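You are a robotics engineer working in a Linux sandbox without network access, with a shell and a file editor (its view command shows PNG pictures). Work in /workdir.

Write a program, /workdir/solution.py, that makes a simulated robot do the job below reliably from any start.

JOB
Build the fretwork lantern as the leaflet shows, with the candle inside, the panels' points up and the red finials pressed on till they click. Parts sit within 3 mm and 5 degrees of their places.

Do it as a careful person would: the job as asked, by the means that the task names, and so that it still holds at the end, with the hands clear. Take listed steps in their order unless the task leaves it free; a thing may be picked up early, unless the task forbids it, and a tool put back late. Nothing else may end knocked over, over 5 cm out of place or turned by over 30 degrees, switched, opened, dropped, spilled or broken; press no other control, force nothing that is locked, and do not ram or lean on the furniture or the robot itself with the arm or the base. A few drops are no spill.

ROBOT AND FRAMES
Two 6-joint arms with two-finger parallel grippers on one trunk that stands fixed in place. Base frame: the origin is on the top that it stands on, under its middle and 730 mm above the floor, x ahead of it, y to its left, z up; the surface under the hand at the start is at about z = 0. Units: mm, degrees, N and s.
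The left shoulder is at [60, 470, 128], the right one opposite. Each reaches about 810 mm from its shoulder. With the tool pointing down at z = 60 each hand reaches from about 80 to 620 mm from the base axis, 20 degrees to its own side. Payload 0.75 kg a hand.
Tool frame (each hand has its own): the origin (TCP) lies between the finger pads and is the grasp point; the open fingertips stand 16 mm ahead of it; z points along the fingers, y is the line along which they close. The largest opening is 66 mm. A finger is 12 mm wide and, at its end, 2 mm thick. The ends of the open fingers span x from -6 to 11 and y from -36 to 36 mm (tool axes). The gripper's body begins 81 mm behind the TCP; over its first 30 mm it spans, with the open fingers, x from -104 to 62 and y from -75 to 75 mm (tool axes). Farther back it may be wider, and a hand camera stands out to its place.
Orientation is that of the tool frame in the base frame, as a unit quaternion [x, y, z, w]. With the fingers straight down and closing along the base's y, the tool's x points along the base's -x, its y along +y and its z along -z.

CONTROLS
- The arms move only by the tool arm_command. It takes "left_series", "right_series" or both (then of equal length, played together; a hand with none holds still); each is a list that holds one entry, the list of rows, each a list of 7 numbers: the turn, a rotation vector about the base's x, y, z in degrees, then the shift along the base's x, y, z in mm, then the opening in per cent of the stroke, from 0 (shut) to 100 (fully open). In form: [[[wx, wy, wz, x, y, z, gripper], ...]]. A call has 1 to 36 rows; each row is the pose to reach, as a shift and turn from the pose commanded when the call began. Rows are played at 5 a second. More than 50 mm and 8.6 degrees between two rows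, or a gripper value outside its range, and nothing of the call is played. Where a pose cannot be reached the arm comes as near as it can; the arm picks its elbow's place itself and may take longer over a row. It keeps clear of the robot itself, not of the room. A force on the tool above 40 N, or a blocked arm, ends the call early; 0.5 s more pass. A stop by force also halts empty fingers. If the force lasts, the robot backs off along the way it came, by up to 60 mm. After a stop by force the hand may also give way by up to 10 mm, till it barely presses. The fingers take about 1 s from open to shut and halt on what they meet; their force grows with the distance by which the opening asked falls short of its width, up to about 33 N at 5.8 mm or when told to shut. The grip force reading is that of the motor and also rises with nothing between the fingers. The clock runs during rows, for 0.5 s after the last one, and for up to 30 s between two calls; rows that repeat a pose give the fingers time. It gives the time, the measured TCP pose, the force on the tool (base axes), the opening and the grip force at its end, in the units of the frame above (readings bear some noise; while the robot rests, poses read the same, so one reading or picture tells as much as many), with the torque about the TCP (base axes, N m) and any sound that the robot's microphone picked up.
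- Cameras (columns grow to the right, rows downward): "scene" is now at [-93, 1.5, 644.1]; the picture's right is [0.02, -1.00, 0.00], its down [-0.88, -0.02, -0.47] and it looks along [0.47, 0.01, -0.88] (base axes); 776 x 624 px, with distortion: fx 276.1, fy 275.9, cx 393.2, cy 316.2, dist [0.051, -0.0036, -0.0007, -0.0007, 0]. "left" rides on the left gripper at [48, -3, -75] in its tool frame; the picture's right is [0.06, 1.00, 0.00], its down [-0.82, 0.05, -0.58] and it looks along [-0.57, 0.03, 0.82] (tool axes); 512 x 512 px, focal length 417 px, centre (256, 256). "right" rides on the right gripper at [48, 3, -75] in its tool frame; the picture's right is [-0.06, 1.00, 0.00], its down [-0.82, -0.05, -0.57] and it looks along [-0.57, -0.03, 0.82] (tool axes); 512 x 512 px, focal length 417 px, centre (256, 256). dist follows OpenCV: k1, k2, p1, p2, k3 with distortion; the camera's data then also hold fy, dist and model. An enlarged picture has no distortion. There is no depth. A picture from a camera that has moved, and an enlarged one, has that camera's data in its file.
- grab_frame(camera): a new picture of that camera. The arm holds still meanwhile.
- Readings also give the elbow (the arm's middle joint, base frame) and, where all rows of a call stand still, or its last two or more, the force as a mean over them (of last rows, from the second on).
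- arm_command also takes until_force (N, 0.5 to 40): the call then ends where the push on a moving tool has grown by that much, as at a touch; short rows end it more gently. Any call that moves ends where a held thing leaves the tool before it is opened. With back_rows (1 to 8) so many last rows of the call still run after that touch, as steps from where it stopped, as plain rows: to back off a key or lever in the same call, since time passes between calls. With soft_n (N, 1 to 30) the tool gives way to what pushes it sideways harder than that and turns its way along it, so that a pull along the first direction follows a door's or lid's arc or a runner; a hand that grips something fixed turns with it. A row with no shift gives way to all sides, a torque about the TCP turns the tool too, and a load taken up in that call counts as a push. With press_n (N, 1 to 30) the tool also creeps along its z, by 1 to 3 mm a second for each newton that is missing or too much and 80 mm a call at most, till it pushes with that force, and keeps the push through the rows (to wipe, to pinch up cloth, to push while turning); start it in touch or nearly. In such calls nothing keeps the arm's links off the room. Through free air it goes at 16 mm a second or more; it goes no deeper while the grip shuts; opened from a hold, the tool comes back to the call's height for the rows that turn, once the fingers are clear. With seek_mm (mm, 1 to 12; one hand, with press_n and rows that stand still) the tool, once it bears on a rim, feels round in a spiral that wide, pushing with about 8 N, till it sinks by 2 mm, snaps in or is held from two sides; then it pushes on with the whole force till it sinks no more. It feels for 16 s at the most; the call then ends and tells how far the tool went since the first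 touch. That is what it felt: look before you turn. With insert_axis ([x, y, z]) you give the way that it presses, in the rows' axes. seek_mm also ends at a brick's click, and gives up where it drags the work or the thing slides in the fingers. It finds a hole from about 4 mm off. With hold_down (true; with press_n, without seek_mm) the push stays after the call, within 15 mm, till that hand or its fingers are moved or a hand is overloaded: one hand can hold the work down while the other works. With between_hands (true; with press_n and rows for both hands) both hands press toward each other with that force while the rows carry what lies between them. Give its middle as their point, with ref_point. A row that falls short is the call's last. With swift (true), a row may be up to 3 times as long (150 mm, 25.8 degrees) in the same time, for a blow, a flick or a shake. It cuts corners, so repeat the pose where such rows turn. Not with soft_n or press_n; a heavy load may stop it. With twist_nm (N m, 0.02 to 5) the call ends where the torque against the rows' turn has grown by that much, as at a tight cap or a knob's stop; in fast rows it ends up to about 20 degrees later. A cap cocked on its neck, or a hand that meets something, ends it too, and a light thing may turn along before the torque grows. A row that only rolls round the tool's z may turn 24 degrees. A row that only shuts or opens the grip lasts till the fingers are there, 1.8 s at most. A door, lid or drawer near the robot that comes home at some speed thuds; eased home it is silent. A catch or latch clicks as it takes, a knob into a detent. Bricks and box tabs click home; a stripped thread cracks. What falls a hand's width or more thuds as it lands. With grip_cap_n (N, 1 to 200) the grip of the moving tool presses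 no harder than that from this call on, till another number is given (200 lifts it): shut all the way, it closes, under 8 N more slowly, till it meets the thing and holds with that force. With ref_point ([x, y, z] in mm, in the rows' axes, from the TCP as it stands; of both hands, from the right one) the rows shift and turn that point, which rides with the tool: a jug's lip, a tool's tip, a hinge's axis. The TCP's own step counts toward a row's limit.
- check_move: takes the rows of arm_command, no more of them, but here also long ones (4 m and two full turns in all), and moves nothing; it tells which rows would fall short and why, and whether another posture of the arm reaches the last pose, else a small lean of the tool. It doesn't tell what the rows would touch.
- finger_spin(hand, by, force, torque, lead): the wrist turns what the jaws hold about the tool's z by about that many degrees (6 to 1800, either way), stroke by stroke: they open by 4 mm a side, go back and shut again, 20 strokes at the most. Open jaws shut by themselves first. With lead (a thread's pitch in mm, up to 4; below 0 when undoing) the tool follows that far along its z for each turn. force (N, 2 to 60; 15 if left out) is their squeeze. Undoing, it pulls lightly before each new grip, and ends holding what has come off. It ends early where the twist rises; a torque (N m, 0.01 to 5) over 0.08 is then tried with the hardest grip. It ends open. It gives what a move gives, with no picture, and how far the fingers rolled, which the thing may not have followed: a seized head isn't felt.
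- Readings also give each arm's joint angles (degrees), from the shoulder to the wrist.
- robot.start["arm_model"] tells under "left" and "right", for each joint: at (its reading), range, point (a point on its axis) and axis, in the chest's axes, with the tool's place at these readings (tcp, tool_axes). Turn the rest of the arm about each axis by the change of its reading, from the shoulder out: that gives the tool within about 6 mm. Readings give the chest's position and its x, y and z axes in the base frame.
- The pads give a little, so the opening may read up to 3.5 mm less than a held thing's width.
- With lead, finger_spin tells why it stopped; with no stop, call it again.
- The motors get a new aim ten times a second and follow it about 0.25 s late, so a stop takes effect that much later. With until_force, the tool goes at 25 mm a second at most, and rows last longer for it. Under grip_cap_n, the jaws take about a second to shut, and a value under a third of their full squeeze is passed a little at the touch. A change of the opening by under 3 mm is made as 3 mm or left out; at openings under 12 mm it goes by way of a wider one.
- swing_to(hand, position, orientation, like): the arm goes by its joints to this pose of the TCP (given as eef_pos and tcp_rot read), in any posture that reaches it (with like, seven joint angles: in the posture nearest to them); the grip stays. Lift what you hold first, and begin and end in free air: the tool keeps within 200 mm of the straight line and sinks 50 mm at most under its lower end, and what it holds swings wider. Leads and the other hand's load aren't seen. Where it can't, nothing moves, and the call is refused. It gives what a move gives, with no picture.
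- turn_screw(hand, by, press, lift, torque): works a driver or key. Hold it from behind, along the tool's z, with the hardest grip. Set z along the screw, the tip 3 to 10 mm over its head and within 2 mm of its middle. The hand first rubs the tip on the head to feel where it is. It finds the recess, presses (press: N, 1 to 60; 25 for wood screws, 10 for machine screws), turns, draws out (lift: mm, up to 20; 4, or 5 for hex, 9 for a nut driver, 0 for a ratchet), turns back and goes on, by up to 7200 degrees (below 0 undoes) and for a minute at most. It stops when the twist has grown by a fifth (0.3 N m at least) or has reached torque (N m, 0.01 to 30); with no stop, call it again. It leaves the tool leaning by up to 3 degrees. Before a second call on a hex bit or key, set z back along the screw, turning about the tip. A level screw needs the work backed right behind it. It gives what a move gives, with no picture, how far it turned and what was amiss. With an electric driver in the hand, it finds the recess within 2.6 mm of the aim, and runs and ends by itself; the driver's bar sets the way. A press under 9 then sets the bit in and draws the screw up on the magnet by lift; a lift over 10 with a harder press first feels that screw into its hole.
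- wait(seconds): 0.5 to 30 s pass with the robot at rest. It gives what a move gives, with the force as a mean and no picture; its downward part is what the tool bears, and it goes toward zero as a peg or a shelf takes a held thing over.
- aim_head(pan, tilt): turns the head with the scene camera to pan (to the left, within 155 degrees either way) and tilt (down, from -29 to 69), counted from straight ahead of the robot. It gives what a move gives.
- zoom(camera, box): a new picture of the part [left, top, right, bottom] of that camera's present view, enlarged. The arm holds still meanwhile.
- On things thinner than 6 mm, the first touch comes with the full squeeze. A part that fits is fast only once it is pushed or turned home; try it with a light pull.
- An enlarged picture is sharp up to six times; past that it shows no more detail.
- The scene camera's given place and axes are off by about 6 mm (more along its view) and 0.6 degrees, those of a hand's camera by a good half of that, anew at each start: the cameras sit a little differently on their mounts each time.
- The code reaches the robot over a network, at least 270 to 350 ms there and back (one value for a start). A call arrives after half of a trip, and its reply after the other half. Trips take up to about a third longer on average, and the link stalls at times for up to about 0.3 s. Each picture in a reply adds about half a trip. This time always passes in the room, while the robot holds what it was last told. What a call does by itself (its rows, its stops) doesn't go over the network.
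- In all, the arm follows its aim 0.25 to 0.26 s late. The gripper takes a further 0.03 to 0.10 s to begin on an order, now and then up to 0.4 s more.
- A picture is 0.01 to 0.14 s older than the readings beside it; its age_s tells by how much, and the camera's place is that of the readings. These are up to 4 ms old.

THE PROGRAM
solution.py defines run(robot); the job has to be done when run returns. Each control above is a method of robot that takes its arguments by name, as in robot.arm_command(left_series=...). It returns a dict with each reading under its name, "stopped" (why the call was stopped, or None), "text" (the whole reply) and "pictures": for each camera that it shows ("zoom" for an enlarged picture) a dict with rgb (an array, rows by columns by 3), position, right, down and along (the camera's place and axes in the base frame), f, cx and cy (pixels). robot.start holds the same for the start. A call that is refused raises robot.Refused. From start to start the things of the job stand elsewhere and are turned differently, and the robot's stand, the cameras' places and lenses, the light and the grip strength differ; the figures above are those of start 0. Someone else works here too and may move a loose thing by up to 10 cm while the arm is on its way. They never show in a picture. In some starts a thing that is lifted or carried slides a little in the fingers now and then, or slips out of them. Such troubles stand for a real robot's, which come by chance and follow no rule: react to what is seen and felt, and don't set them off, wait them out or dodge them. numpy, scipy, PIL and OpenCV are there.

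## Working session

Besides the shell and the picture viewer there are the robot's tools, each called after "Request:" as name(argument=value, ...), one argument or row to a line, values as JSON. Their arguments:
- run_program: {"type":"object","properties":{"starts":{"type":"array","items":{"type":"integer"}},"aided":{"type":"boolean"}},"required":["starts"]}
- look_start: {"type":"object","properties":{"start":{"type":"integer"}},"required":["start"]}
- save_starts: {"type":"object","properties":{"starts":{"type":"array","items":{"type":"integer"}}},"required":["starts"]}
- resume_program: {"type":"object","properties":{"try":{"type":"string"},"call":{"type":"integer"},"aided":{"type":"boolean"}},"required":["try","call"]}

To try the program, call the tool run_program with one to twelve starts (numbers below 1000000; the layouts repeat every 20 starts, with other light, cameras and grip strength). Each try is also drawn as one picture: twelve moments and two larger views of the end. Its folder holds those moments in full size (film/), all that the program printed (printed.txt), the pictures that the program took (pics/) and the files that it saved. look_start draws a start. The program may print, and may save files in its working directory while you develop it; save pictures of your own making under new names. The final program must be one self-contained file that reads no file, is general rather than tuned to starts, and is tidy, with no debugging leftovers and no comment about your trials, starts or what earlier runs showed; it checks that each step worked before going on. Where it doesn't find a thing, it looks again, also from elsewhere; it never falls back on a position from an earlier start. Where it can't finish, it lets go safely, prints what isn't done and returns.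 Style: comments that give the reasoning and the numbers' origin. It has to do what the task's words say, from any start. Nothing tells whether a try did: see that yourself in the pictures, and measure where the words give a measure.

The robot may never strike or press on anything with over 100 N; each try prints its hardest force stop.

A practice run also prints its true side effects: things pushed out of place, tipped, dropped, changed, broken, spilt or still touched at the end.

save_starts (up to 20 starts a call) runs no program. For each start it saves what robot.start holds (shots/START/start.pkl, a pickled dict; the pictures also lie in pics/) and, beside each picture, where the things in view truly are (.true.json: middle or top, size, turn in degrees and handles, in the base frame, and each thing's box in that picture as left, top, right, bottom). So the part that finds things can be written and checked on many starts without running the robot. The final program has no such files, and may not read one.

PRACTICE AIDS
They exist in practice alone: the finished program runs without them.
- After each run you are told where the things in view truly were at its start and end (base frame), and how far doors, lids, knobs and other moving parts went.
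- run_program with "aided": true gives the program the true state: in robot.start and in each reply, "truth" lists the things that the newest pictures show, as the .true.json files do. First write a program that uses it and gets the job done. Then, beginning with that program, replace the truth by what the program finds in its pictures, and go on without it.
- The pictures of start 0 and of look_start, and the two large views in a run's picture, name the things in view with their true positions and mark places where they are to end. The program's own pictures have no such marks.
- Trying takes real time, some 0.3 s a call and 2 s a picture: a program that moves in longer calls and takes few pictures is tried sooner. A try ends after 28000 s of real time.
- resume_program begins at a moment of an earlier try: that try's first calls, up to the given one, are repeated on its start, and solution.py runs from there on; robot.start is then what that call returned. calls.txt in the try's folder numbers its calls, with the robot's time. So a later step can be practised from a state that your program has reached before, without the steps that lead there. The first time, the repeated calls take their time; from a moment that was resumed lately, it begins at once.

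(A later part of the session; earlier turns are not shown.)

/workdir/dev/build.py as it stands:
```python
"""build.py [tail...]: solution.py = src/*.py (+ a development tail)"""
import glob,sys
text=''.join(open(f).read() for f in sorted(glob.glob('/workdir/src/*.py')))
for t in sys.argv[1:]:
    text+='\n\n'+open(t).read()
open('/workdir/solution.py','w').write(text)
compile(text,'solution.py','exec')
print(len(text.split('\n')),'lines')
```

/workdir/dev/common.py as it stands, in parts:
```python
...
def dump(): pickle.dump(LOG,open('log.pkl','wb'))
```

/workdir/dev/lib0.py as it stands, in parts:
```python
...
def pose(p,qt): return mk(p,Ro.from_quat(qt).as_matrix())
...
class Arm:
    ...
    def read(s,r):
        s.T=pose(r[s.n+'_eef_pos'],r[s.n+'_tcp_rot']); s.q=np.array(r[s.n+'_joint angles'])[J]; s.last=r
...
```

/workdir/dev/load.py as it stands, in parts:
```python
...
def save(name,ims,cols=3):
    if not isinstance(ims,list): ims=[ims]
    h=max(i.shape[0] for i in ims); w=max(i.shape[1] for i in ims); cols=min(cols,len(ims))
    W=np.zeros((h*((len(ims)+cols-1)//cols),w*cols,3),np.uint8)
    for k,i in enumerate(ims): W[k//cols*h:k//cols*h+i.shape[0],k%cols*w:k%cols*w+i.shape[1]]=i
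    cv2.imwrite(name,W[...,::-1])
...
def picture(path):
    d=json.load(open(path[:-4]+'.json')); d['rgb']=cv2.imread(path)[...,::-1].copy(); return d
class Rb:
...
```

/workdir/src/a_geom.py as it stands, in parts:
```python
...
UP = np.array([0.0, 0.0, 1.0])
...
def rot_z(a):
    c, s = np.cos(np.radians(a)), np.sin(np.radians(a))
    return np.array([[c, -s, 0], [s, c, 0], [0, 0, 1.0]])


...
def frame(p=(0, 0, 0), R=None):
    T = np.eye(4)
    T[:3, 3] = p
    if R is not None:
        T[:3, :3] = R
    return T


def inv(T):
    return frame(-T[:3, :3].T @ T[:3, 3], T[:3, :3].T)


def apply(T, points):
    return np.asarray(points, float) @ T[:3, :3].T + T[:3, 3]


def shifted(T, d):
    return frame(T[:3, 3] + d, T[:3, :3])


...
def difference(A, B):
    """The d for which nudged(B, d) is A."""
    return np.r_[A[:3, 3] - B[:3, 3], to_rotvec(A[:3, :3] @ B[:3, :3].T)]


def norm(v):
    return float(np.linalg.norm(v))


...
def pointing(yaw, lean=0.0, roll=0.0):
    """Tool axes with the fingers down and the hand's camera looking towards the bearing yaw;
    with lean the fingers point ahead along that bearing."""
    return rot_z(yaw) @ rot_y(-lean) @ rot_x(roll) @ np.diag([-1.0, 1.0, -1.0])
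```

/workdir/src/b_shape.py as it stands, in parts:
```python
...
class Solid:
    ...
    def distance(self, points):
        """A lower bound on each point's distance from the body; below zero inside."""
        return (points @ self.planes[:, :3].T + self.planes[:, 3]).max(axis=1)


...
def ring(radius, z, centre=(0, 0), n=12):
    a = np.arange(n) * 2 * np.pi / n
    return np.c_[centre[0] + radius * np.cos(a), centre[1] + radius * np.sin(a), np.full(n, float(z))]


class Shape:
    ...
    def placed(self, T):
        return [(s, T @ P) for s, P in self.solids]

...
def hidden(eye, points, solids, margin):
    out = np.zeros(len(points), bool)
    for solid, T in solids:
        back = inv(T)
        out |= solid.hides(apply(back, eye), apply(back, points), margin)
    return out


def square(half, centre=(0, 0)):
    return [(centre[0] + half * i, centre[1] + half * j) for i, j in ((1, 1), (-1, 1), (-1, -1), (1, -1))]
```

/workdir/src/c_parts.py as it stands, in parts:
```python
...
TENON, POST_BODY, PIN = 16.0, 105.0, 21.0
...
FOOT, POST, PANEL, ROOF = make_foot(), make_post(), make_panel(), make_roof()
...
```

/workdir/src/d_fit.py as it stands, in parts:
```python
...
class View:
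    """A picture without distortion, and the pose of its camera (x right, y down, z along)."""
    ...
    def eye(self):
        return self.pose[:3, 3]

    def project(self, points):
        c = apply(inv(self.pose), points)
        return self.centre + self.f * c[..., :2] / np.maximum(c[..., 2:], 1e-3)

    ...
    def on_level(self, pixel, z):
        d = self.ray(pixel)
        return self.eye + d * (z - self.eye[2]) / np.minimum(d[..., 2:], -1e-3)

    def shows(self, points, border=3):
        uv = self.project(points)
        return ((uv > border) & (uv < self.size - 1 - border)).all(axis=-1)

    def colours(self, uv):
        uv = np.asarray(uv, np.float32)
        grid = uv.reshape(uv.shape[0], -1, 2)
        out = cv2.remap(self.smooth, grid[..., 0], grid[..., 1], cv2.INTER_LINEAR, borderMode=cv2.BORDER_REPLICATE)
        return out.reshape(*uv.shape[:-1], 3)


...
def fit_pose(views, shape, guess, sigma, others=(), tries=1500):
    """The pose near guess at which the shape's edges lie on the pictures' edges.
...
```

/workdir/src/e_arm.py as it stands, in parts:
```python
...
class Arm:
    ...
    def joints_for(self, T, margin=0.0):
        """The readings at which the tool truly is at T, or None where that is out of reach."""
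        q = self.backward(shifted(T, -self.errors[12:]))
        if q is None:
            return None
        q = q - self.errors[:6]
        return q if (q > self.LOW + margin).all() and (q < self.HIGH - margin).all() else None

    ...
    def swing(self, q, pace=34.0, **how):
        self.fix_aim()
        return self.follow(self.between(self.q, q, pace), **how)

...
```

View /tmp/m.png

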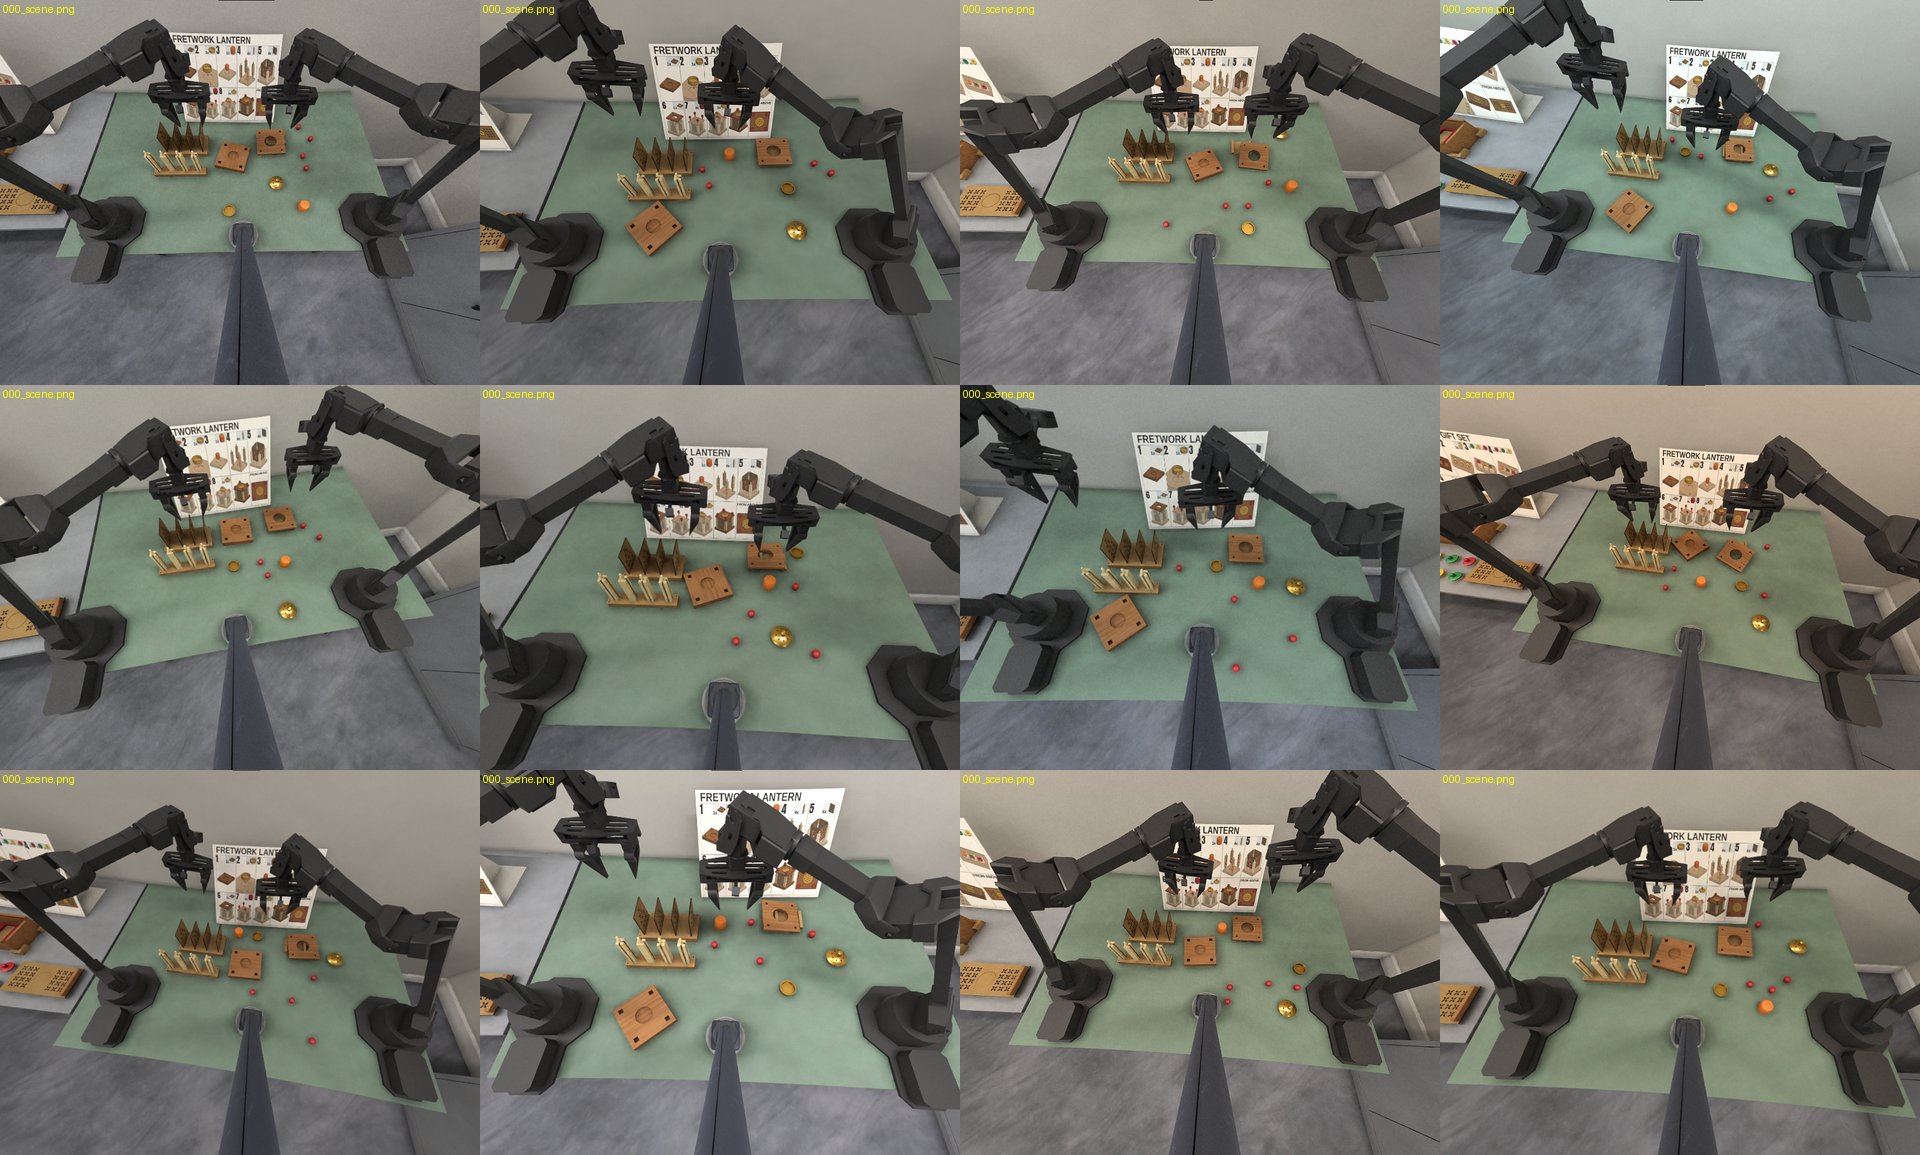

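```bash
cd /workdir && python3 - <<'E'
import pickle,json,glob
for s in range(0,20,1):
    d=pickle.load(open(f'shots/{s}/start.pkl','rb'))
    if s in (0,1,5,9,11,13,15,17,19): print(s,d['left_eef_pos'],d['right_eef_pos'],d['head pan, tilt'],round(d['pictures']['scene']['f']),d['pictures']['scene']['position'])
names=set()
for f in glob.glob('shots/*/pics/*.true.json'):
    d=json.load(open(f)); d=d if isinstance(d,list) else d.get('things',d)
    for t in d: names.add((t['name'],tuple(t['size'])))
print(names)
E
cat > dev/t_tiles.py <<'E'
def run(robot):
    L,R=Arm(robot,'left'),Arm(robot,'right')
    for a in (L,R): a.swing(a.joints_for(frame([250,-430*a.side,260],pointing(0))))
    r=robot.aim_head(pan=0,tilt=62)
    print(r['pictures'].keys())
    p=r['pictures']['scene']; v=View(p); pics=[]
    for x in (20,330):
        for y in (300,0,-300):
            uv=v.project(np.array([(x+i*170,y+j*170,z) for i,j in square(1) for z in (0,110 if x>100 else 40)]))
            lo,hi=np.clip(uv.min(0),0,v.size),np.clip(uv.max(0),0,v.size)
            pics.append(robot.zoom(camera='scene',box=[float(k) for k in (*lo,*hi)])['pictures']['zoom'])
            print(lo,hi,pics[-1]['rgb'].shape,pics[-1]['f'])
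    pickle.dump((p,pics),open('tiles.pkl','wb'))
E
python3 dev/build.py dev/common.py dev/t_tiles.py
```

```text
0 [316.9, 157.0, 275.1] [314.8, -159.4, 214.2] [1.3, 62.1] 276 [-93.    1.5 644.1]
1 [315.7, 159.3, 238.0] [328.6, -125.9, 213.6] [-1.0, 67.4] 280 [-100.2   -1.1  638.1]
5 [344.9, 236.5, 262.1] [350.9, -32.0, 214.6] [-0.7, 63.6] 331 [-95.   -0.8 642.2]
9 [321.8, 267.8, 289.0] [287.4, -13.1, 211.9] [7.3, 65.0] 278 [-97.3   8.  640.7]
11 [340.9, 88.7, 212.7] [395.8, -281.6, 215.3] [-9.5, 65.6] 290 [-98.5 -10.3 640. ]
13 [331.3, 122.7, 257.7] [331.2, -117.9, 213.5] [2.1, 55.4] 383 [-85.1   2.7 652.2]
15 [284.6, 344.0, 282.2] [286.4, -11.4, 212.2] [1.2, 64.6] 324 [-96.3   1.4 641.2]
17 [406.6, 261.2, 214.1] [346.8, -50.9, 212.5] [8.1, 62.3] 279 [-94.    9.5 643.8]
19 [332.3, 254.4, 260.7] [287.3, -11.5, 212.3] [1.4, 64.2] 365 [-95.8   1.5 641.6]
{('brass candle cup', (46.0, 46.0, 14.0)), ('votive candle', (38.0, 38.0, 40.0)), ('brass cowl', (62.0, 62.0, 39.0)), ('lantern roof', (124.0, 124.0, 10.0)), ('fretwork panel', (81.0, 4.0, 104.0)), ('grooved post', (20.0, 20.0, 142.0)), ('wooden finial', (22.0, 22.0, 24.0)), ('lantern foot', (128.0, 128.0, 22.0))}
876 lines
```

Request:
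run_program(
  starts=[11,13,16],
)

```text
start 11: the program crashed; ended at 12 s after 5 calls; force stops 0; side effects: none; picture: runs/018_start11/film.png
truly, at the start (base frame, mm): lantern foot middle [419.0, -57.0, 11.0], turned -92.0 degrees; grooved post middle [273.0, 236.0, 75.0], turned 0.0 degrees; fretwork panel middle [403.0, 222.0, 56.0], turned 0.0 degrees; grooved post middle [273.0, 182.0, 75.0], turned 90.0 degrees; fretwork panel middle [403.0, 168.0, 56.0], turned 0.0 degrees; grooved post middle [273.0, 128.0, 75.0], turned -90.0 degrees; fretwork panel middle [403.0, 118.0, 56.0], turned 0.0 degrees; grooved post middle [273.0, 74.0, 75.0], turned 0.0 degrees; fretwork panel middle [403.0, 68.0, 56.0], turned 0.0 degrees; brass candle cup middle [247.0, -23.0, 7.0], turned 142.0 degrees; votive candle middle [228.0, -223.0, 20.0], turned -68.0 degrees; lantern roof middle [448.0, -255.0, 17.0], turned -90.0 degrees; brass cowl middle [40.0, -187.0, 20.0], turned 37.0 degrees; wooden finial middle [396.0, -350.0, 12.0], turned 55.0 degrees; wooden finial middle [248.0, -130.0, 12.0], turned -13.0 degrees; wooden finial middle [325.0, -399.0, 12.0], turned -145.0 degrees
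truly, at the end (base frame, mm): lantern foot middle [419.0, -57.0, 11.0], turned -92.0 degrees; grooved post middle [273.0, 236.0, 75.0], turned 0.0 degrees; fretwork panel middle [403.0, 222.0, 56.0], turned 0.0 degrees; grooved post middle [273.0, 182.0, 75.0], turned 90.0 degrees; fretwork panel middle [403.0, 168.0, 56.0], turned 0.0 degrees; grooved post middle [273.0, 128.0, 75.0], turned -90.0 degrees; fretwork panel middle [403.0, 118.0, 56.0], turned 0.0 degrees; grooved post middle [273.0, 74.0, 75.0], turned 0.0 degrees; fretwork panel middle [403.0, 68.0, 56.0], turned 0.0 degrees; brass candle cup middle [247.0, -23.0, 7.0], turned 142.0 degrees; votive candle middle [228.0, -223.0, 20.0], turned -68.0 degrees; lantern roof middle [448.0, -255.0, 17.0], turned -90.0 degrees; brass cowl middle [40.0, -187.0, 20.0], turned 37.0 degrees; wooden finial middle [396.0, -350.0, 12.0], turned 55.0 degrees; wooden finial middle [248.0, -130.0, 12.0], turned -13.0 degrees; wooden finial middle [325.0, -399.0, 12.0], turned -145.0 degrees
dict_keys([])
Traceback (most recent call last):
  File "solution.py", line 868, in run
    p=r['pictures']['scene']; v=View(p); pics=[]
      ~~~~~~~~~~~~~^^^^^^^^^
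KeyError: 'scene'

start 13: the program crashed; ended at 12 s after 5 calls; force stops 0; side effects: none; picture: runs/018_start13/film.png
truly, at the start (base frame, mm): lantern foot middle [336.0, 64.0, 11.0], turned -158.0 degrees; grooved post middle [273.0, 336.0, 75.0], turned 0.0 degrees; fretwork panel middle [403.0, 322.0, 56.0], turned 0.0 degrees; grooved post middle [273.0, 282.0, 75.0], turned 90.0 degrees; fretwork panel middle [403.0, 268.0, 56.0], turned 0.0 degrees; grooved post middle [273.0, 228.0, 75.0], turned -90.0 degrees; fretwork panel middle [403.0, 218.0, 56.0], turned 0.0 degrees; grooved post middle [273.0, 174.0, 75.0], turned 0.0 degrees; fretwork panel middle [403.0, 168.0, 56.0], turned 0.0 degrees; brass candle cup middle [489.0, -244.0, 7.0], turned 71.0 degrees; votive candle middle [348.0, -134.0, 20.0], turned 60.0 degrees; lantern roof middle [466.0, -129.0, 16.0], turned -91.0 degrees; brass cowl middle [174.0, -158.0, 20.0], turned -175.0 degrees; wooden finial middle [342.0, -219.0, 12.0], turned -159.0 degrees; wooden finial middle [239.0, -74.0, 12.0], turned -40.0 degrees; wooden finial middle [126.0, -243.0, 12.0], turned -131.0 degrees
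truly, at the end (base frame, mm): lantern foot middle [336.0, 64.0, 11.0], turned -158.0 degrees; grooved post middle [273.0, 336.0, 75.0], turned 0.0 degrees; fretwork panel middle [403.0, 322.0, 56.0], turned 0.0 degrees; grooved post middle [273.0, 282.0, 75.0], turned 90.0 degrees; fretwork panel middle [403.0, 268.0, 56.0], turned 0.0 degrees; grooved post middle [273.0, 228.0, 75.0], turned -90.0 degrees; fretwork panel middle [403.0, 218.0, 56.0], turned 0.0 degrees; grooved post middle [273.0, 174.0, 75.0], turned 0.0 degrees; fretwork panel middle [403.0, 168.0, 56.0], turned 0.0 degrees; brass candle cup middle [489.0, -244.0, 7.0], turned 71.0 degrees; votive candle middle [348.0, -134.0, 20.0], turned 60.0 degrees; lantern roof middle [466.0, -129.0, 16.0], turned -91.0 degrees; brass cowl middle [174.0, -158.0, 20.0], turned -175.0 degrees; wooden finial middle [342.0, -219.0, 12.0], turned -159.0 degrees; wooden finial middle [239.0, -74.0, 12.0], turned -40.0 degrees; wooden finial middle [126.0, -243.0, 12.0], turned -131.0 degrees
dict_keys([])
Traceback (most recent call last):
  File "solution.py", line 868, in run
    p=r['pictures']['scene']; v=View(p); pics=[]
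      ~~~~~~~~~~~~~^^^^^^^^^
KeyError: 'scene'

start 16: the program crashed; ended at 12 s after 5 calls; force stops 0; side effects: none; picture: runs/018_start16/film.png
truly, at the start (base frame, mm): lantern foot middle [425.0, 59.0, 11.0], turned -135.0 degrees; grooved post middle [273.0, 336.0, 75.0], turned 0.0 degrees; fretwork panel middle [403.0, 322.0, 56.0], turned 0.0 degrees; grooved post middle [273.0, 282.0, 75.0], turned 90.0 degrees; fretwork panel middle [403.0, 268.0, 56.0], turned 0.0 degrees; grooved post middle [273.0, 228.0, 75.0], turned -90.0 degrees; fretwork panel middle [403.0, 218.0, 56.0], turned 0.0 degrees; grooved post middle [273.0, 174.0, 75.0], turned 0.0 degrees; fretwork panel middle [403.0, 168.0, 56.0], turned 0.0 degrees; brass candle cup middle [247.0, -177.0, 7.0], turned 96.0 degrees; votive candle middle [234.0, -12.0, 20.0], turned -171.0 degrees; lantern roof middle [396.0, -149.0, 15.0], turned -117.0 degrees; brass cowl middle [108.0, -247.0, 20.0], turned 141.0 degrees; wooden finial middle [190.0, 128.0, 12.0], turned 171.0 degrees; wooden finial middle [219.0, -264.0, 12.0], turned 5.0 degrees; wooden finial middle [285.0, 110.0, 12.0], turned 96.0 degrees
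truly, at the end (base frame, mm): lantern foot middle [425.0, 59.0, 11.0], turned -135.0 degrees; grooved post middle [273.0, 336.0, 75.0], turned 0.0 degrees; fretwork panel middle [403.0, 322.0, 56.0], turned 0.0 degrees; grooved post middle [273.0, 282.0, 75.0], turned 90.0 degrees; fretwork panel middle [403.0, 268.0, 56.0], turned 0.0 degrees; grooved post middle [273.0, 228.0, 75.0], turned -90.0 degrees; fretwork panel middle [403.0, 218.0, 56.0], turned 0.0 degrees; grooved post middle [273.0, 174.0, 75.0], turned 0.0 degrees; fretwork panel middle [403.0, 168.0, 56.0], turned 0.0 degrees; brass candle cup middle [247.0, -177.0, 7.0], turned 96.0 degrees; votive candle middle [234.0, -12.0, 20.0], turned -171.0 degrees; lantern roof middle [396.0, -149.0, 15.0], turned -117.0 degrees; brass cowl middle [108.0, -247.0, 20.0], turned 141.0 degrees; wooden finial middle [190.0, 128.0, 12.0], turned 171.0 degrees; wooden finial middle [219.0, -264.0, 12.0], turned 5.0 degrees; wooden finial middle [285.0, 110.0, 12.0], turned 96.0 degrees
dict_keys([])
Traceback (most recent call last):
  File "solution.py", line 868, in run
    p=r['pictures']['scene']; v=View(p); pics=[]
      ~~~~~~~~~~~~~^^^^^^^^^
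KeyError: 'scene'
```

```bash
cd /workdir && sed -i "s/    print(r\['pictures'\].keys())/    r=robot.grab_frame(camera='scene')/" dev/t_tiles.py && python3 dev/build.py dev/common.py dev/t_tiles.py
```

```text
876 lines
```

Request:
run_program(
  starts=[11,16],
)

```text
start 11: the program ran to its end; ended at 16 s after 12 calls; force stops 0; side effects: none; picture: runs/019_start11/film.png
truly, at the start (base frame, mm): lantern foot middle [419.0, -57.0, 11.0], turned -92.0 degrees; grooved post middle [273.0, 236.0, 75.0], turned 0.0 degrees; fretwork panel middle [403.0, 222.0, 56.0], turned 0.0 degrees; grooved post middle [273.0, 182.0, 75.0], turned 90.0 degrees; fretwork panel middle [403.0, 168.0, 56.0], turned 0.0 degrees; grooved post middle [273.0, 128.0, 75.0], turned -90.0 degrees; fretwork panel middle [403.0, 118.0, 56.0], turned 0.0 degrees; grooved post middle [273.0, 74.0, 75.0], turned 0.0 degrees; fretwork panel middle [403.0, 68.0, 56.0], turned 0.0 degrees; brass candle cup middle [247.0, -23.0, 7.0], turned 142.0 degrees; votive candle middle [228.0, -223.0, 20.0], turned -68.0 degrees; lantern roof middle [448.0, -255.0, 17.0], turned -90.0 degrees; brass cowl middle [40.0, -187.0, 20.0], turned 37.0 degrees; wooden finial middle [396.0, -350.0, 12.0], turned 55.0 degrees; wooden finial middle [248.0, -130.0, 12.0], turned -13.0 degrees; wooden finial middle [325.0, -399.0, 12.0], turned -145.0 degrees
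truly, at the end (base frame, mm): lantern foot middle [419.0, -57.0, 11.0], turned -92.0 degrees; grooved post middle [273.0, 236.0, 75.0], turned 0.0 degrees; fretwork panel middle [403.0, 222.0, 56.0], turned 0.0 degrees; grooved post middle [273.0, 182.0, 75.0], turned 90.0 degrees; fretwork panel middle [403.0, 168.0, 56.0], turned 0.0 degrees; grooved post middle [273.0, 128.0, 75.0], turned -90.0 degrees; fretwork panel middle [403.0, 118.0, 56.0], turned 0.0 degrees; grooved post middle [273.0, 74.0, 75.0], turned 0.0 degrees; fretwork panel middle [403.0, 68.0, 56.0], turned 0.0 degrees; brass candle cup middle [247.0, -23.0, 7.0], turned 142.0 degrees; votive candle middle [228.0, -223.0, 20.0], turned -68.0 degrees; lantern roof middle [448.0, -255.0, 17.0], turned -90.0 degrees; brass cowl middle [40.0, -187.0, 20.0], turned 37.0 degrees; wooden finial middle [396.0, -350.0, 12.0], turned 55.0 degrees; wooden finial middle [248.0, -130.0, 12.0], turned -13.0 degrees; wooden finial middle [325.0, -399.0, 12.0], turned -145.0 degrees
[124.02 330.66] [339.27 507.19] (628, 776, 3) 1051.4
[295.49 330.83] [489.98 507.49] (628, 776, 3) 1050.1
[446.57 331.  ] [661.74 507.78] (628, 776, 3) 1049.6
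[162.55 210.81] [348.62 349.46] (628, 776, 3) 1252.4
[309.57 210.93] [476.32 349.63] (628, 776, 3) 1318.3
[437.44 211.04] [623.55 349.8 ] (628, 776, 3) 1246.6

start 16: the program ran to its end; ended at 15 s after 12 calls; force stops 0; side effects: none; picture: runs/019_start16/film.png
truly, at the start (base frame, mm): lantern foot middle [425.0, 59.0, 11.0], turned -135.0 degrees; grooved post middle [273.0, 336.0, 75.0], turned 0.0 degrees; fretwork panel middle [403.0, 322.0, 56.0], turned 0.0 degrees; grooved post middle [273.0, 282.0, 75.0], turned 90.0 degrees; fretwork panel middle [403.0, 268.0, 56.0], turned 0.0 degrees; grooved post middle [273.0, 228.0, 75.0], turned -90.0 degrees; fretwork panel middle [403.0, 218.0, 56.0], turned 0.0 degrees; grooved post middle [273.0, 174.0, 75.0], turned 0.0 degrees; fretwork panel middle [403.0, 168.0, 56.0], turned 0.0 degrees; brass candle cup middle [247.0, -177.0, 7.0], turned 96.0 degrees; votive candle middle [234.0, -12.0, 20.0], turned -171.0 degrees; lantern roof middle [396.0, -149.0, 15.0], turned -117.0 degrees; brass cowl middle [108.0, -247.0, 20.0], turned 141.0 degrees; wooden finial middle [190.0, 128.0, 12.0], turned 171.0 degrees; wooden finial middle [219.0, -264.0, 12.0], turned 5.0 degrees; wooden finial middle [285.0, 110.0, 12.0], turned 96.0 degrees
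truly, at the end (base frame, mm): lantern foot middle [425.0, 59.0, 11.0], turned -135.0 degrees; grooved post middle [273.0, 336.0, 75.0], turned 0.0 degrees; fretwork panel middle [403.0, 322.0, 56.0], turned 0.0 degrees; grooved post middle [273.0, 282.0, 75.0], turned 90.0 degrees; fretwork panel middle [403.0, 268.0, 56.0], turned 0.0 degrees; grooved post middle [273.0, 228.0, 75.0], turned -90.0 degrees; fretwork panel middle [403.0, 218.0, 56.0], turned 0.0 degrees; grooved post middle [273.0, 174.0, 75.0], turned 0.0 degrees; fretwork panel middle [403.0, 168.0, 56.0], turned 0.0 degrees; brass candle cup middle [247.0, -177.0, 7.0], turned 96.0 degrees; votive candle middle [234.0, -12.0, 20.0], turned -171.0 degrees; lantern roof middle [396.0, -149.0, 15.0], turned -117.0 degrees; brass cowl middle [108.0, -247.0, 20.0], turned 141.0 degrees; wooden finial middle [190.0, 128.0, 12.0], turned 171.0 degrees; wooden finial middle [219.0, -264.0, 12.0], turned 5.0 degrees; wooden finial middle [285.0, 110.0, 12.0], turned 96.0 degrees
[133.5  329.55] [340.74 499.76] (628, 776, 3) 1052.2
[298.97 329.41] [486.36 499.52] (628, 776, 3) 1052.2
[444.29 329.27] [651.58 499.28] (628, 776, 3) 1052.7
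[169.94 213.69] [349.53 347.67] (628, 776, 3) 1251.7
[312.03 213.59] [472.95 347.53] (628, 776, 3) 1317.8
[435.32 213.49] [614.86 347.39] (628, 776, 3) 1246.7
```

```bash
cd /workdir && python3 - <<'E'
exec(open('dev/load.py').read())
p,pics=pickle.load(open('runs/019_start16/tiles.pkl','rb'))
p2,pics2=pickle.load(open('runs/019_start11/tiles.pkl','rb'))
save('/tmp/m.png',[pics[3]['rgb'],pics[4]['rgb'],pics2[4]['rgb'],p['rgb']],2)
E
```

```text
(no output)
```

View /tmp/m.png

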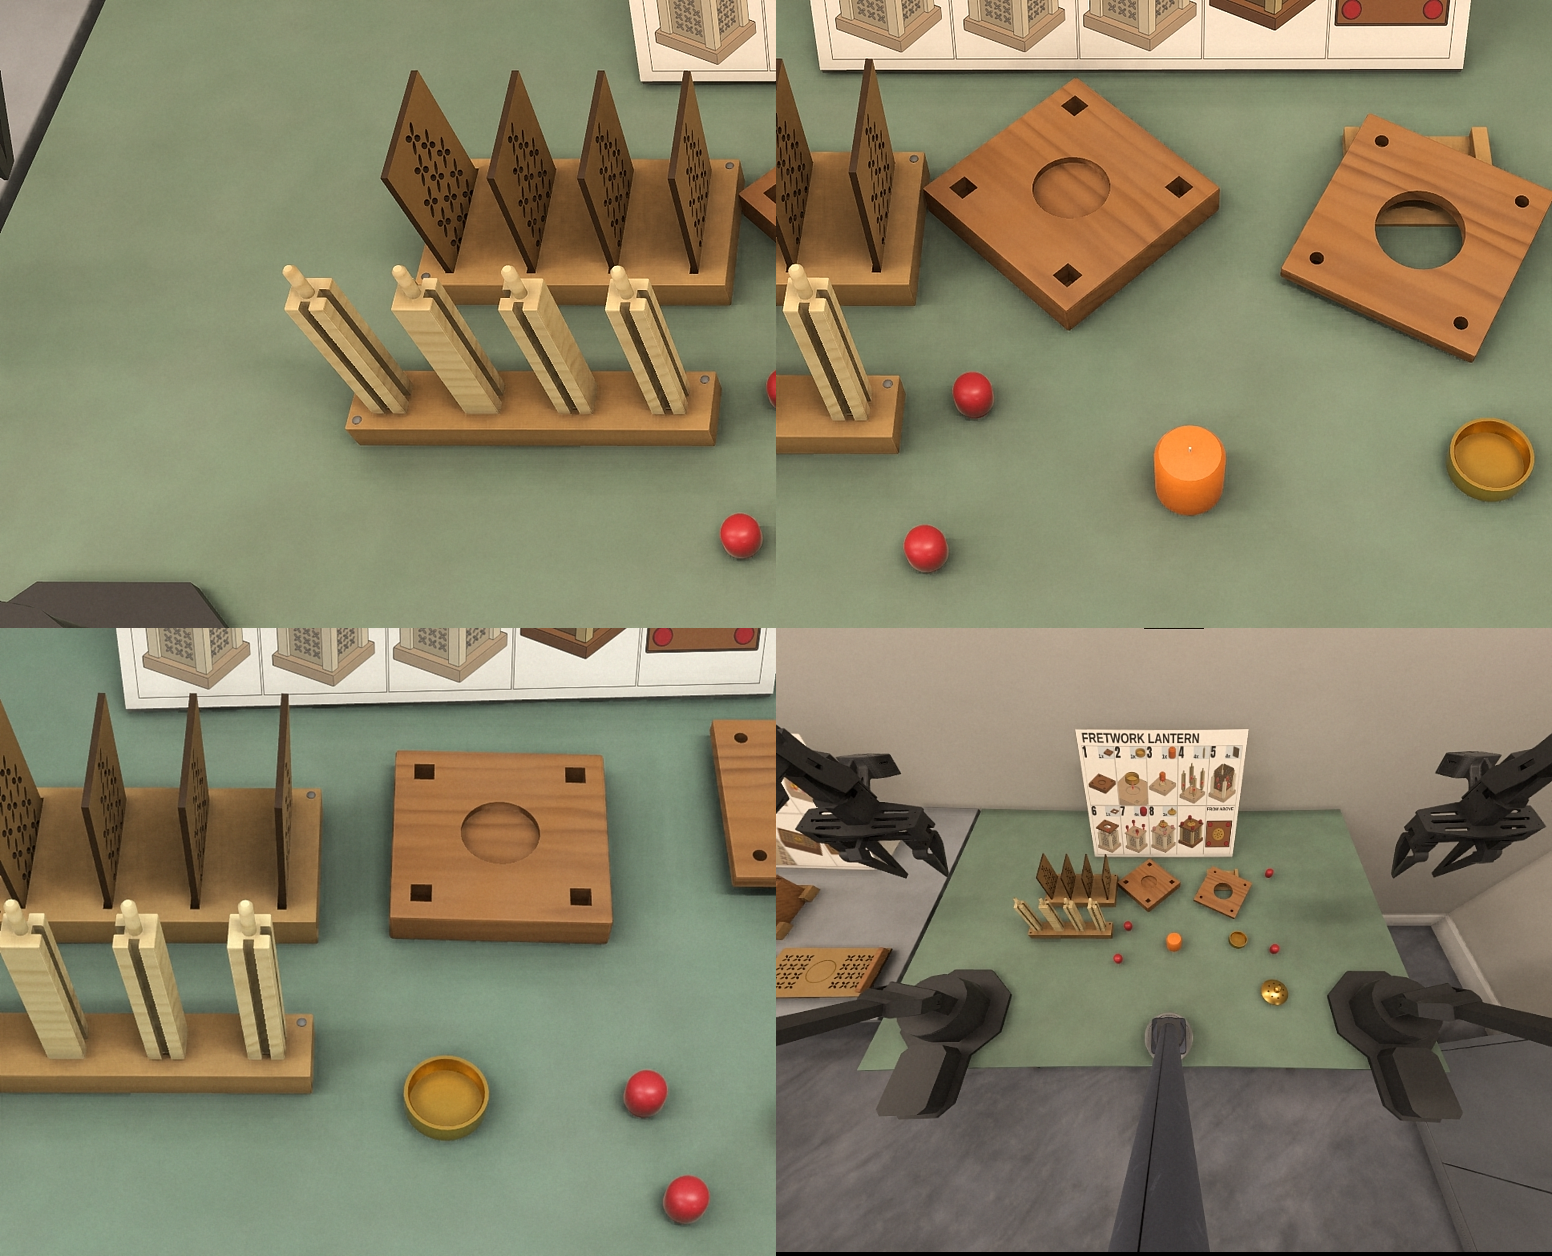

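```bash
cd /workdir && cat >> dev/load.py <<'E'
def truths(s):
    d=json.load(open(f'/workdir/shots/{s%20}/pics/000_scene.true.json')); return d if isinstance(d,list) else d['things']
def true_pose(t):
    return frame([t['centre'][0],t['centre'][1],t['foot_top_z'][0]+(TENON if 'post' in t['name'] else 0)],rot_z(t['yaw']))
def sceneview(s):
    p=dict(Rb(s).start['pictures']['scene'])
    K=np.array([[p['f'],0,p['cx']-.5],[0,p['fy'],p['cy']-.5],[0,0,1]]); K2=K.copy(); K2[1,1]=p['f']
    p['rgb']=cv2.undistort(p['rgb'],K,np.array(p['dist'],float),None,K2); return View(p)
E
python3 - <<'E'
exec(open('dev/load.py').read())
import collections
S=collections.defaultdict(list); tilts=set()
for s in range(20):
    v=sceneview(s)
    g=np.array([(x,y,0) for x in range(50,400,10) for y in range(-350,350,10)])
    tab=np.median(v.colours(v.project(g)[None])[0],axis=0); S['table'].append(tab)
    for t in truths(s):
        n=t['name'].split()[-1]; T=true_pose(t)
        if n=='panel': tilts.add(t['tilt'])
        pts={'foot':ring(40,22),'roof':ring(42,10),'cup':ring(8,4),'candle':ring(6,30),'finial':ring(2,14),'cowl':ring(15,18),'post':np.array([(0,0,z) for z in range(30,100,6)]),'panel':np.array([(x,0,z) for x in (-25,0,25) for z in (30,60,90)])}[n]
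        c=v.colours(v.project(apply(T,pts))[None])[0]; c=np.median(c,axis=0)
        l=np.log((c+8)/(tab+8)); S[n].append([l[0]-l[1],l[2]-l[1],l[0]])
print(tilts)
for n,a in S.items(): print(n,np.percentile(a,[5,50,95],axis=0).T.round(2).tolist())
E
```

```text
{2}
table [[105.38, 120.21, 133.61], [110.93, 124.33, 143.44], [92.38, 101.43, 120.94]]
foot [[0.39, 0.41, 0.48], [-0.29, -0.27, -0.25], [0.21, 0.3, 0.35]]
post [[0.12, 0.19, 0.23], [-0.24, -0.17, -0.12], [-0.08, 0.24, 0.38]]
panel [[0.23, 0.32, 0.4], [-0.36, -0.29, -0.25], [-0.66, -0.38, -0.21]]
cup [[0.25, 0.36, 0.4], [-0.76, -0.68, -0.58], [-0.0, 0.19, 0.51]]
candle [[0.5, 0.6, 0.66], [-0.74, -0.61, -0.43], [0.38, 0.64, 0.74]]
roof [[0.38, 0.43, 0.48], [-0.3, -0.28, -0.26], [0.1, 0.22, 0.27]]
cowl [[0.15, 0.31, 0.35], [-0.66, -0.6, -0.48], [-0.16, 0.14, 0.24]]
finial [[0.27, 0.93, 1.05], [0.04, 0.15, 0.2], [-0.11, 0.3, 0.54]]
```

```bash
cd /workdir && python3 - <<'E'
exec(open('dev/load.py').read())
# measure racks, rest and leaflet in the tiles of start 16 (camera corrected by the foot)
p,pics=pickle.load(open('runs/019_start16/tiles.pkl','rb'))
V=[View(x) for x in pics]
F=true_pose(truths(16)[0]); t=time.time()
f=fit_pose([V[4]],FOOT,F,[6,6,.5,.5,.5,2]); print(time.time()-t,f.support,difference(f.pose,F))
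d=difference(f.pose,F)[:3]
def at(v,uv,z): return v.on_level(np.array(uv,float),z)-d
print('post rack',[at(V[3],u,20) for u in ((346,428),(718,428),(721,371))], at(V[3],(716,445),0))
for z in (20,24,28): print('panel rack',z,[at(V[3],u,z) for u in ((410,286),(733,286),(746,158))], at(V[3],(730,304),0))
print('rest',[at(V[4],(u-776,w),12) for u,w in ((1344,127),(1487,127),(1420,210))])
print('leaflet',[at(V[4],(u-776,w),0) for u,w in ((819,71),(1464,68))])
v=sceneview(16)
w=View(p)
for uv in ((1075-776,730-628),(1249-776,729-628)):
    K=np.array([[p['f'],0,p['cx']],[0,p['fy'],p['cy']],[0,0,1]]); n=cv2.undistortPoints(np.array([[uv]],float),K,np.array(p['dist']))[0,0]
    r=w.pose[:3,:3]@np.r_[n,1]
    print([w.eye+r*(z-w.eye[2])/r[2]-d for z in (240,266,290)])
for s in range(20):
    v=sceneview(s); c=v.smooth; m=((c.min(2)>165)).astype(np.uint8)
    m=cv2.morphologyEx(m,cv2.MORPH_CLOSE,np.ones((5,5)))
    vv,uu=np.nonzero(m); P=v.on_level(np.c_[uu,vv],0); P=P[(np.abs(P[:,1])<450)&(P[:,0]>400)&(P[:,0]<640)]
    print(s,np.percentile(P[:,0],.5).round(),np.percentile(P[:,1],[.5,99.5]).round(),end='; ')
E
```

```text
0.056873321533203125 1.0000000000000007 [12.72 -1.97  0.44 -0.14 -0.62 -0.03]
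post rack [array([253.44, 359.74,  19.56]), array([253.18, 145.96,  19.56]), array([291.9 , 147.79,  19.56])] [253.15 150.68  -0.44]
panel rack 20 [array([353.64, 343.82,  19.56]), array([353.4 , 146.08,  19.56]), array([455.64, 146.55,  19.56])] [354.26 151.38  -0.44]
panel rack 24 [array([350.69, 341.63,  23.56]), array([350.45, 145.16,  23.56]), array([452.04, 145.62,  23.56])] [354.26 151.38  -0.44]
panel rack 28 [array([347.75, 339.44,  27.56]), array([347.51, 144.24,  27.56]), array([448.44, 144.7 ,  27.56])] [354.26 151.38  -0.44]
rest [array([ 482.15, -111.23,   11.56]), array([ 482.04, -201.71,   11.56]), array([ 415.41, -153.22,   11.56])]
leaflet [array([542.65, 231.09,  -0.44]), array([ 544.82, -196.27,   -0.44])]
[array([741.72, 246.4 , 239.56]), array([687.18, 230.66, 265.56]), array([636.84, 216.13, 289.56])]
[array([ 747.98, -209.08,  239.56]), array([ 693.04, -195.51,  265.56]), array([ 642.33, -182.98,  289.56])]
0 450.0 [-171.  285.]; 1 544.0 [-166.  275.]; 2 455.0 [-174.  289.]; 3 466.0 [-232.  262.]; 4 441.0 [-143.  363.]; 5 490.0 [-223.  255.]; 6 460.0 [-218.  252.]; 7 455.0 [-234.  254.]; 8 512.0 [-358.  175.]; 9 549.0 [-268.  186.]; 10 452.0 [-240.  237.]; 11 551.0 [-262.  185.]; 12 450.0 [-260.  204.]; 13 551.0 [-86. 335.]; 14 461.0 [-244.  246.]; 15 446.0 [-220.  275.]; 16 569.0 [-206.  242.]; 17 475.0 [-235.  257.]; 18 439.0 [-286.  215.]; 19 494.0 [-347.   99.]; 
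```

```bash
cd /workdir && cat > src/g_survey.py <<'E'


# ----------------------------------------------------------------------------
# Finding things anywhere on the table: colour proposes, and the fit of the edges decides.
# ----------------------------------------------------------------------------
TABLE_X, TABLE_Y = (-170.0, 620.0), (-500.0, 500.0)     # all that either arm can reach, and a little more


def table_grid(step):
    x, y = np.meshgrid(np.arange(*TABLE_X, step), np.arange(*TABLE_Y, step), indexing="ij")
    return np.stack([x, y, np.zeros_like(x)], axis=-1)


def table_colour(view):
    """The table is the greenest large thing in any picture of it."""
    pixels = view.smooth[::6, ::6].reshape(-1, 3)
    green = pixels[:, 1] / (pixels[:, 0] + pixels[:, 2] + 30)
    return np.median(pixels[green >= np.percentile(green, 70)], axis=0)


def overview(robot):
    """One sharp picture of the whole table, pieced together from enlargements of the head's view."""
    whole = robot.grab_frame(camera="scene")["pictures"]["scene"]
    plain = View(whole)
    corners = np.array(list(itertools.product(TABLE_X, TABLE_Y, (0, 60))))
    uv = np.clip(plain.project(corners), 0, plain.size)
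    low, high = uv.min(axis=0), uv.max(axis=0)
    scale = 1050 / plain.f                              # about 1.5 pixels a millimetre
    size = np.round((high - low) * scale).astype(int)
    centre = (plain.centre + 0.5 - low) * scale
    canvas = np.zeros((size[1], size[0], 3), np.uint8)
    # The boxes are given in the distorted picture, where the table looks up to 6 % larger.
    low, high = (np.clip(plain.centre + (k - plain.centre) * 1.06, 0, plain.size) for k in (low, high))
    cell, tint = (high - low) / (3, 2), None
    for i, j in ((1, 0), (1, 1), (0, 0), (0, 1), (2, 0), (2, 1))[::-1]:
        crop = np.clip([low + cell * (i - 0.04, j - 0.04), low + cell * (i + 1.04, j + 1.04)], 0, plain.size)
        tile = View(robot.zoom(camera="scene", box=crop.ravel().tolist())["pictures"]["zoom"])
        tint = table_colour(tile) if tint is None else tint
        even = np.clip(tile.rgb * (tint / table_colour(tile)), 0, 255).astype(np.uint8)     # each has its own exposure
        k = 1050 / tile.f
        cv2.warpAffine(even, np.c_[k * np.eye(2), centre - 0.5 - k * tile.centre], tuple(size), canvas,
                       cv2.INTER_CUBIC, cv2.BORDER_TRANSPARENT)
    return View({**whole, "rgb": canvas, "f": 1050.0, "cx": centre[0], "cy": centre[1]})


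class Search:
    """Looks for parts in one picture."""

    def __init__(self, view):
        self.view = view
        relative = np.log((view.smooth + 8) / (table_colour(view) + 8)).astype(np.float32)
        red, green, blue = cv2.split(relative)
        self.tone = np.dstack([red - green, blue - green, red])
        self.open = np.ones(view.rgb.shape[:2], np.uint8)       # not yet explained by anything

    def explain(self, solids):
        for solid, T in solids:
            corners = apply(T, solid.corners)
            if (apply(inv(self.view.pose), corners)[:, 2] > 5).all():
                cv2.fillConvexPoly(self.open, cv2.convexHull(np.round(self.view.project(corners)).astype(np.int32)), 0)

    def likeness(self, kind):
        return np.exp(-0.5 * (((self.tone - kind.tone) / kind.tone_spread) ** 2).sum(axis=2)).astype(np.float32)

    def proposals(self, kind, rest, count):
        """Poses of a part, resting as rest, at which points spread through its body show its colour."""
        likeness = self.likeness(kind) * self.open + np.float32(0.25) * (1 - self.open)
        grid = table_grid(4.0).reshape(-1, 3)
        middle = apply(rest.pose, kind.core).mean(axis=0)
        near = cv2.dilate(((likeness > 0.3) * self.open), np.ones((9, 9)))
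        reach = kind.core - kind.core.mean(axis=0)
        if norm(reach, axis=1).max() > 30:
            near = cv2.dilate(near, np.ones((71, 71)))      # the middle of a large part may be a hole
        grid = grid[sample(near, self.view.project(grid + middle * UP)) > 0]
        if not len(grid):
            return []
        poses, marks = [], []
        for yaw in rest.yaws:
            body = (apply(rest.pose, kind.core) - middle * (1, 1, 0)) @ rot_z(yaw).T
            marks.append(sample(likeness, self.view.project(grid[:, None] + body)).mean(axis=1))
        marks = np.array(marks)
        while len(poses) < count and marks.max() > 0.33:
            k, i = np.unravel_index(marks.argmax(), marks.shape)
            poses.append(frame(grid[i], rot_z(rest.yaws[k])) @ shifted(rest.pose, -middle * (1, 1, 0)))
            marks[k, norm(grid - grid[i], axis=1) < 11] = 0
        return poses

    def colour_share(self, kind, T, others):
        points = apply(T, kind.core)
        points = points[self.view.shows(points) & ~hidden(self.view.eye, points, others, 0.0)]
        if len(points) < 0.3 * len(kind.core):
            return 0.0
        return float(sample(self.likeness(kind), self.view.project(points)).mean())

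    def find(self, kind, count, others, rests):
        """Up to count parts of this kind, the surest first. Each one found hides what is behind it."""
        found, others = [], list(others)
        while len(found) < count:
            fits = []
            for rest in rests:
                for guess in self.proposals(kind, rest, 6 + 3 * len(rest.yaws)):
                    if (not others or min(s.distance(apply(inv(T) @ guess, kind.core)).mean() for s, T in others) > 0):
                        fits.append((fit_pose([self.view], kind.shape, guess, rest.sigma, others, tries=500), rest))
            fits = [(fit, rest) for fit, rest in fits if fit.support > kind.least_support and fit.count > 20]
            fits.sort(key=lambda pair: -pair[0].support)
            best = next(((fit, rest) for fit, rest in fits if self.colour_share(kind, fit.pose, others) > 0.3), None)
            if best is None:
                break
            found.append(best[0])
            others += kind.shape.placed(best[0].pose)
            self.explain(kind.shape.placed(best[0].pose))
        return found
E
```

```text
(no output)
```

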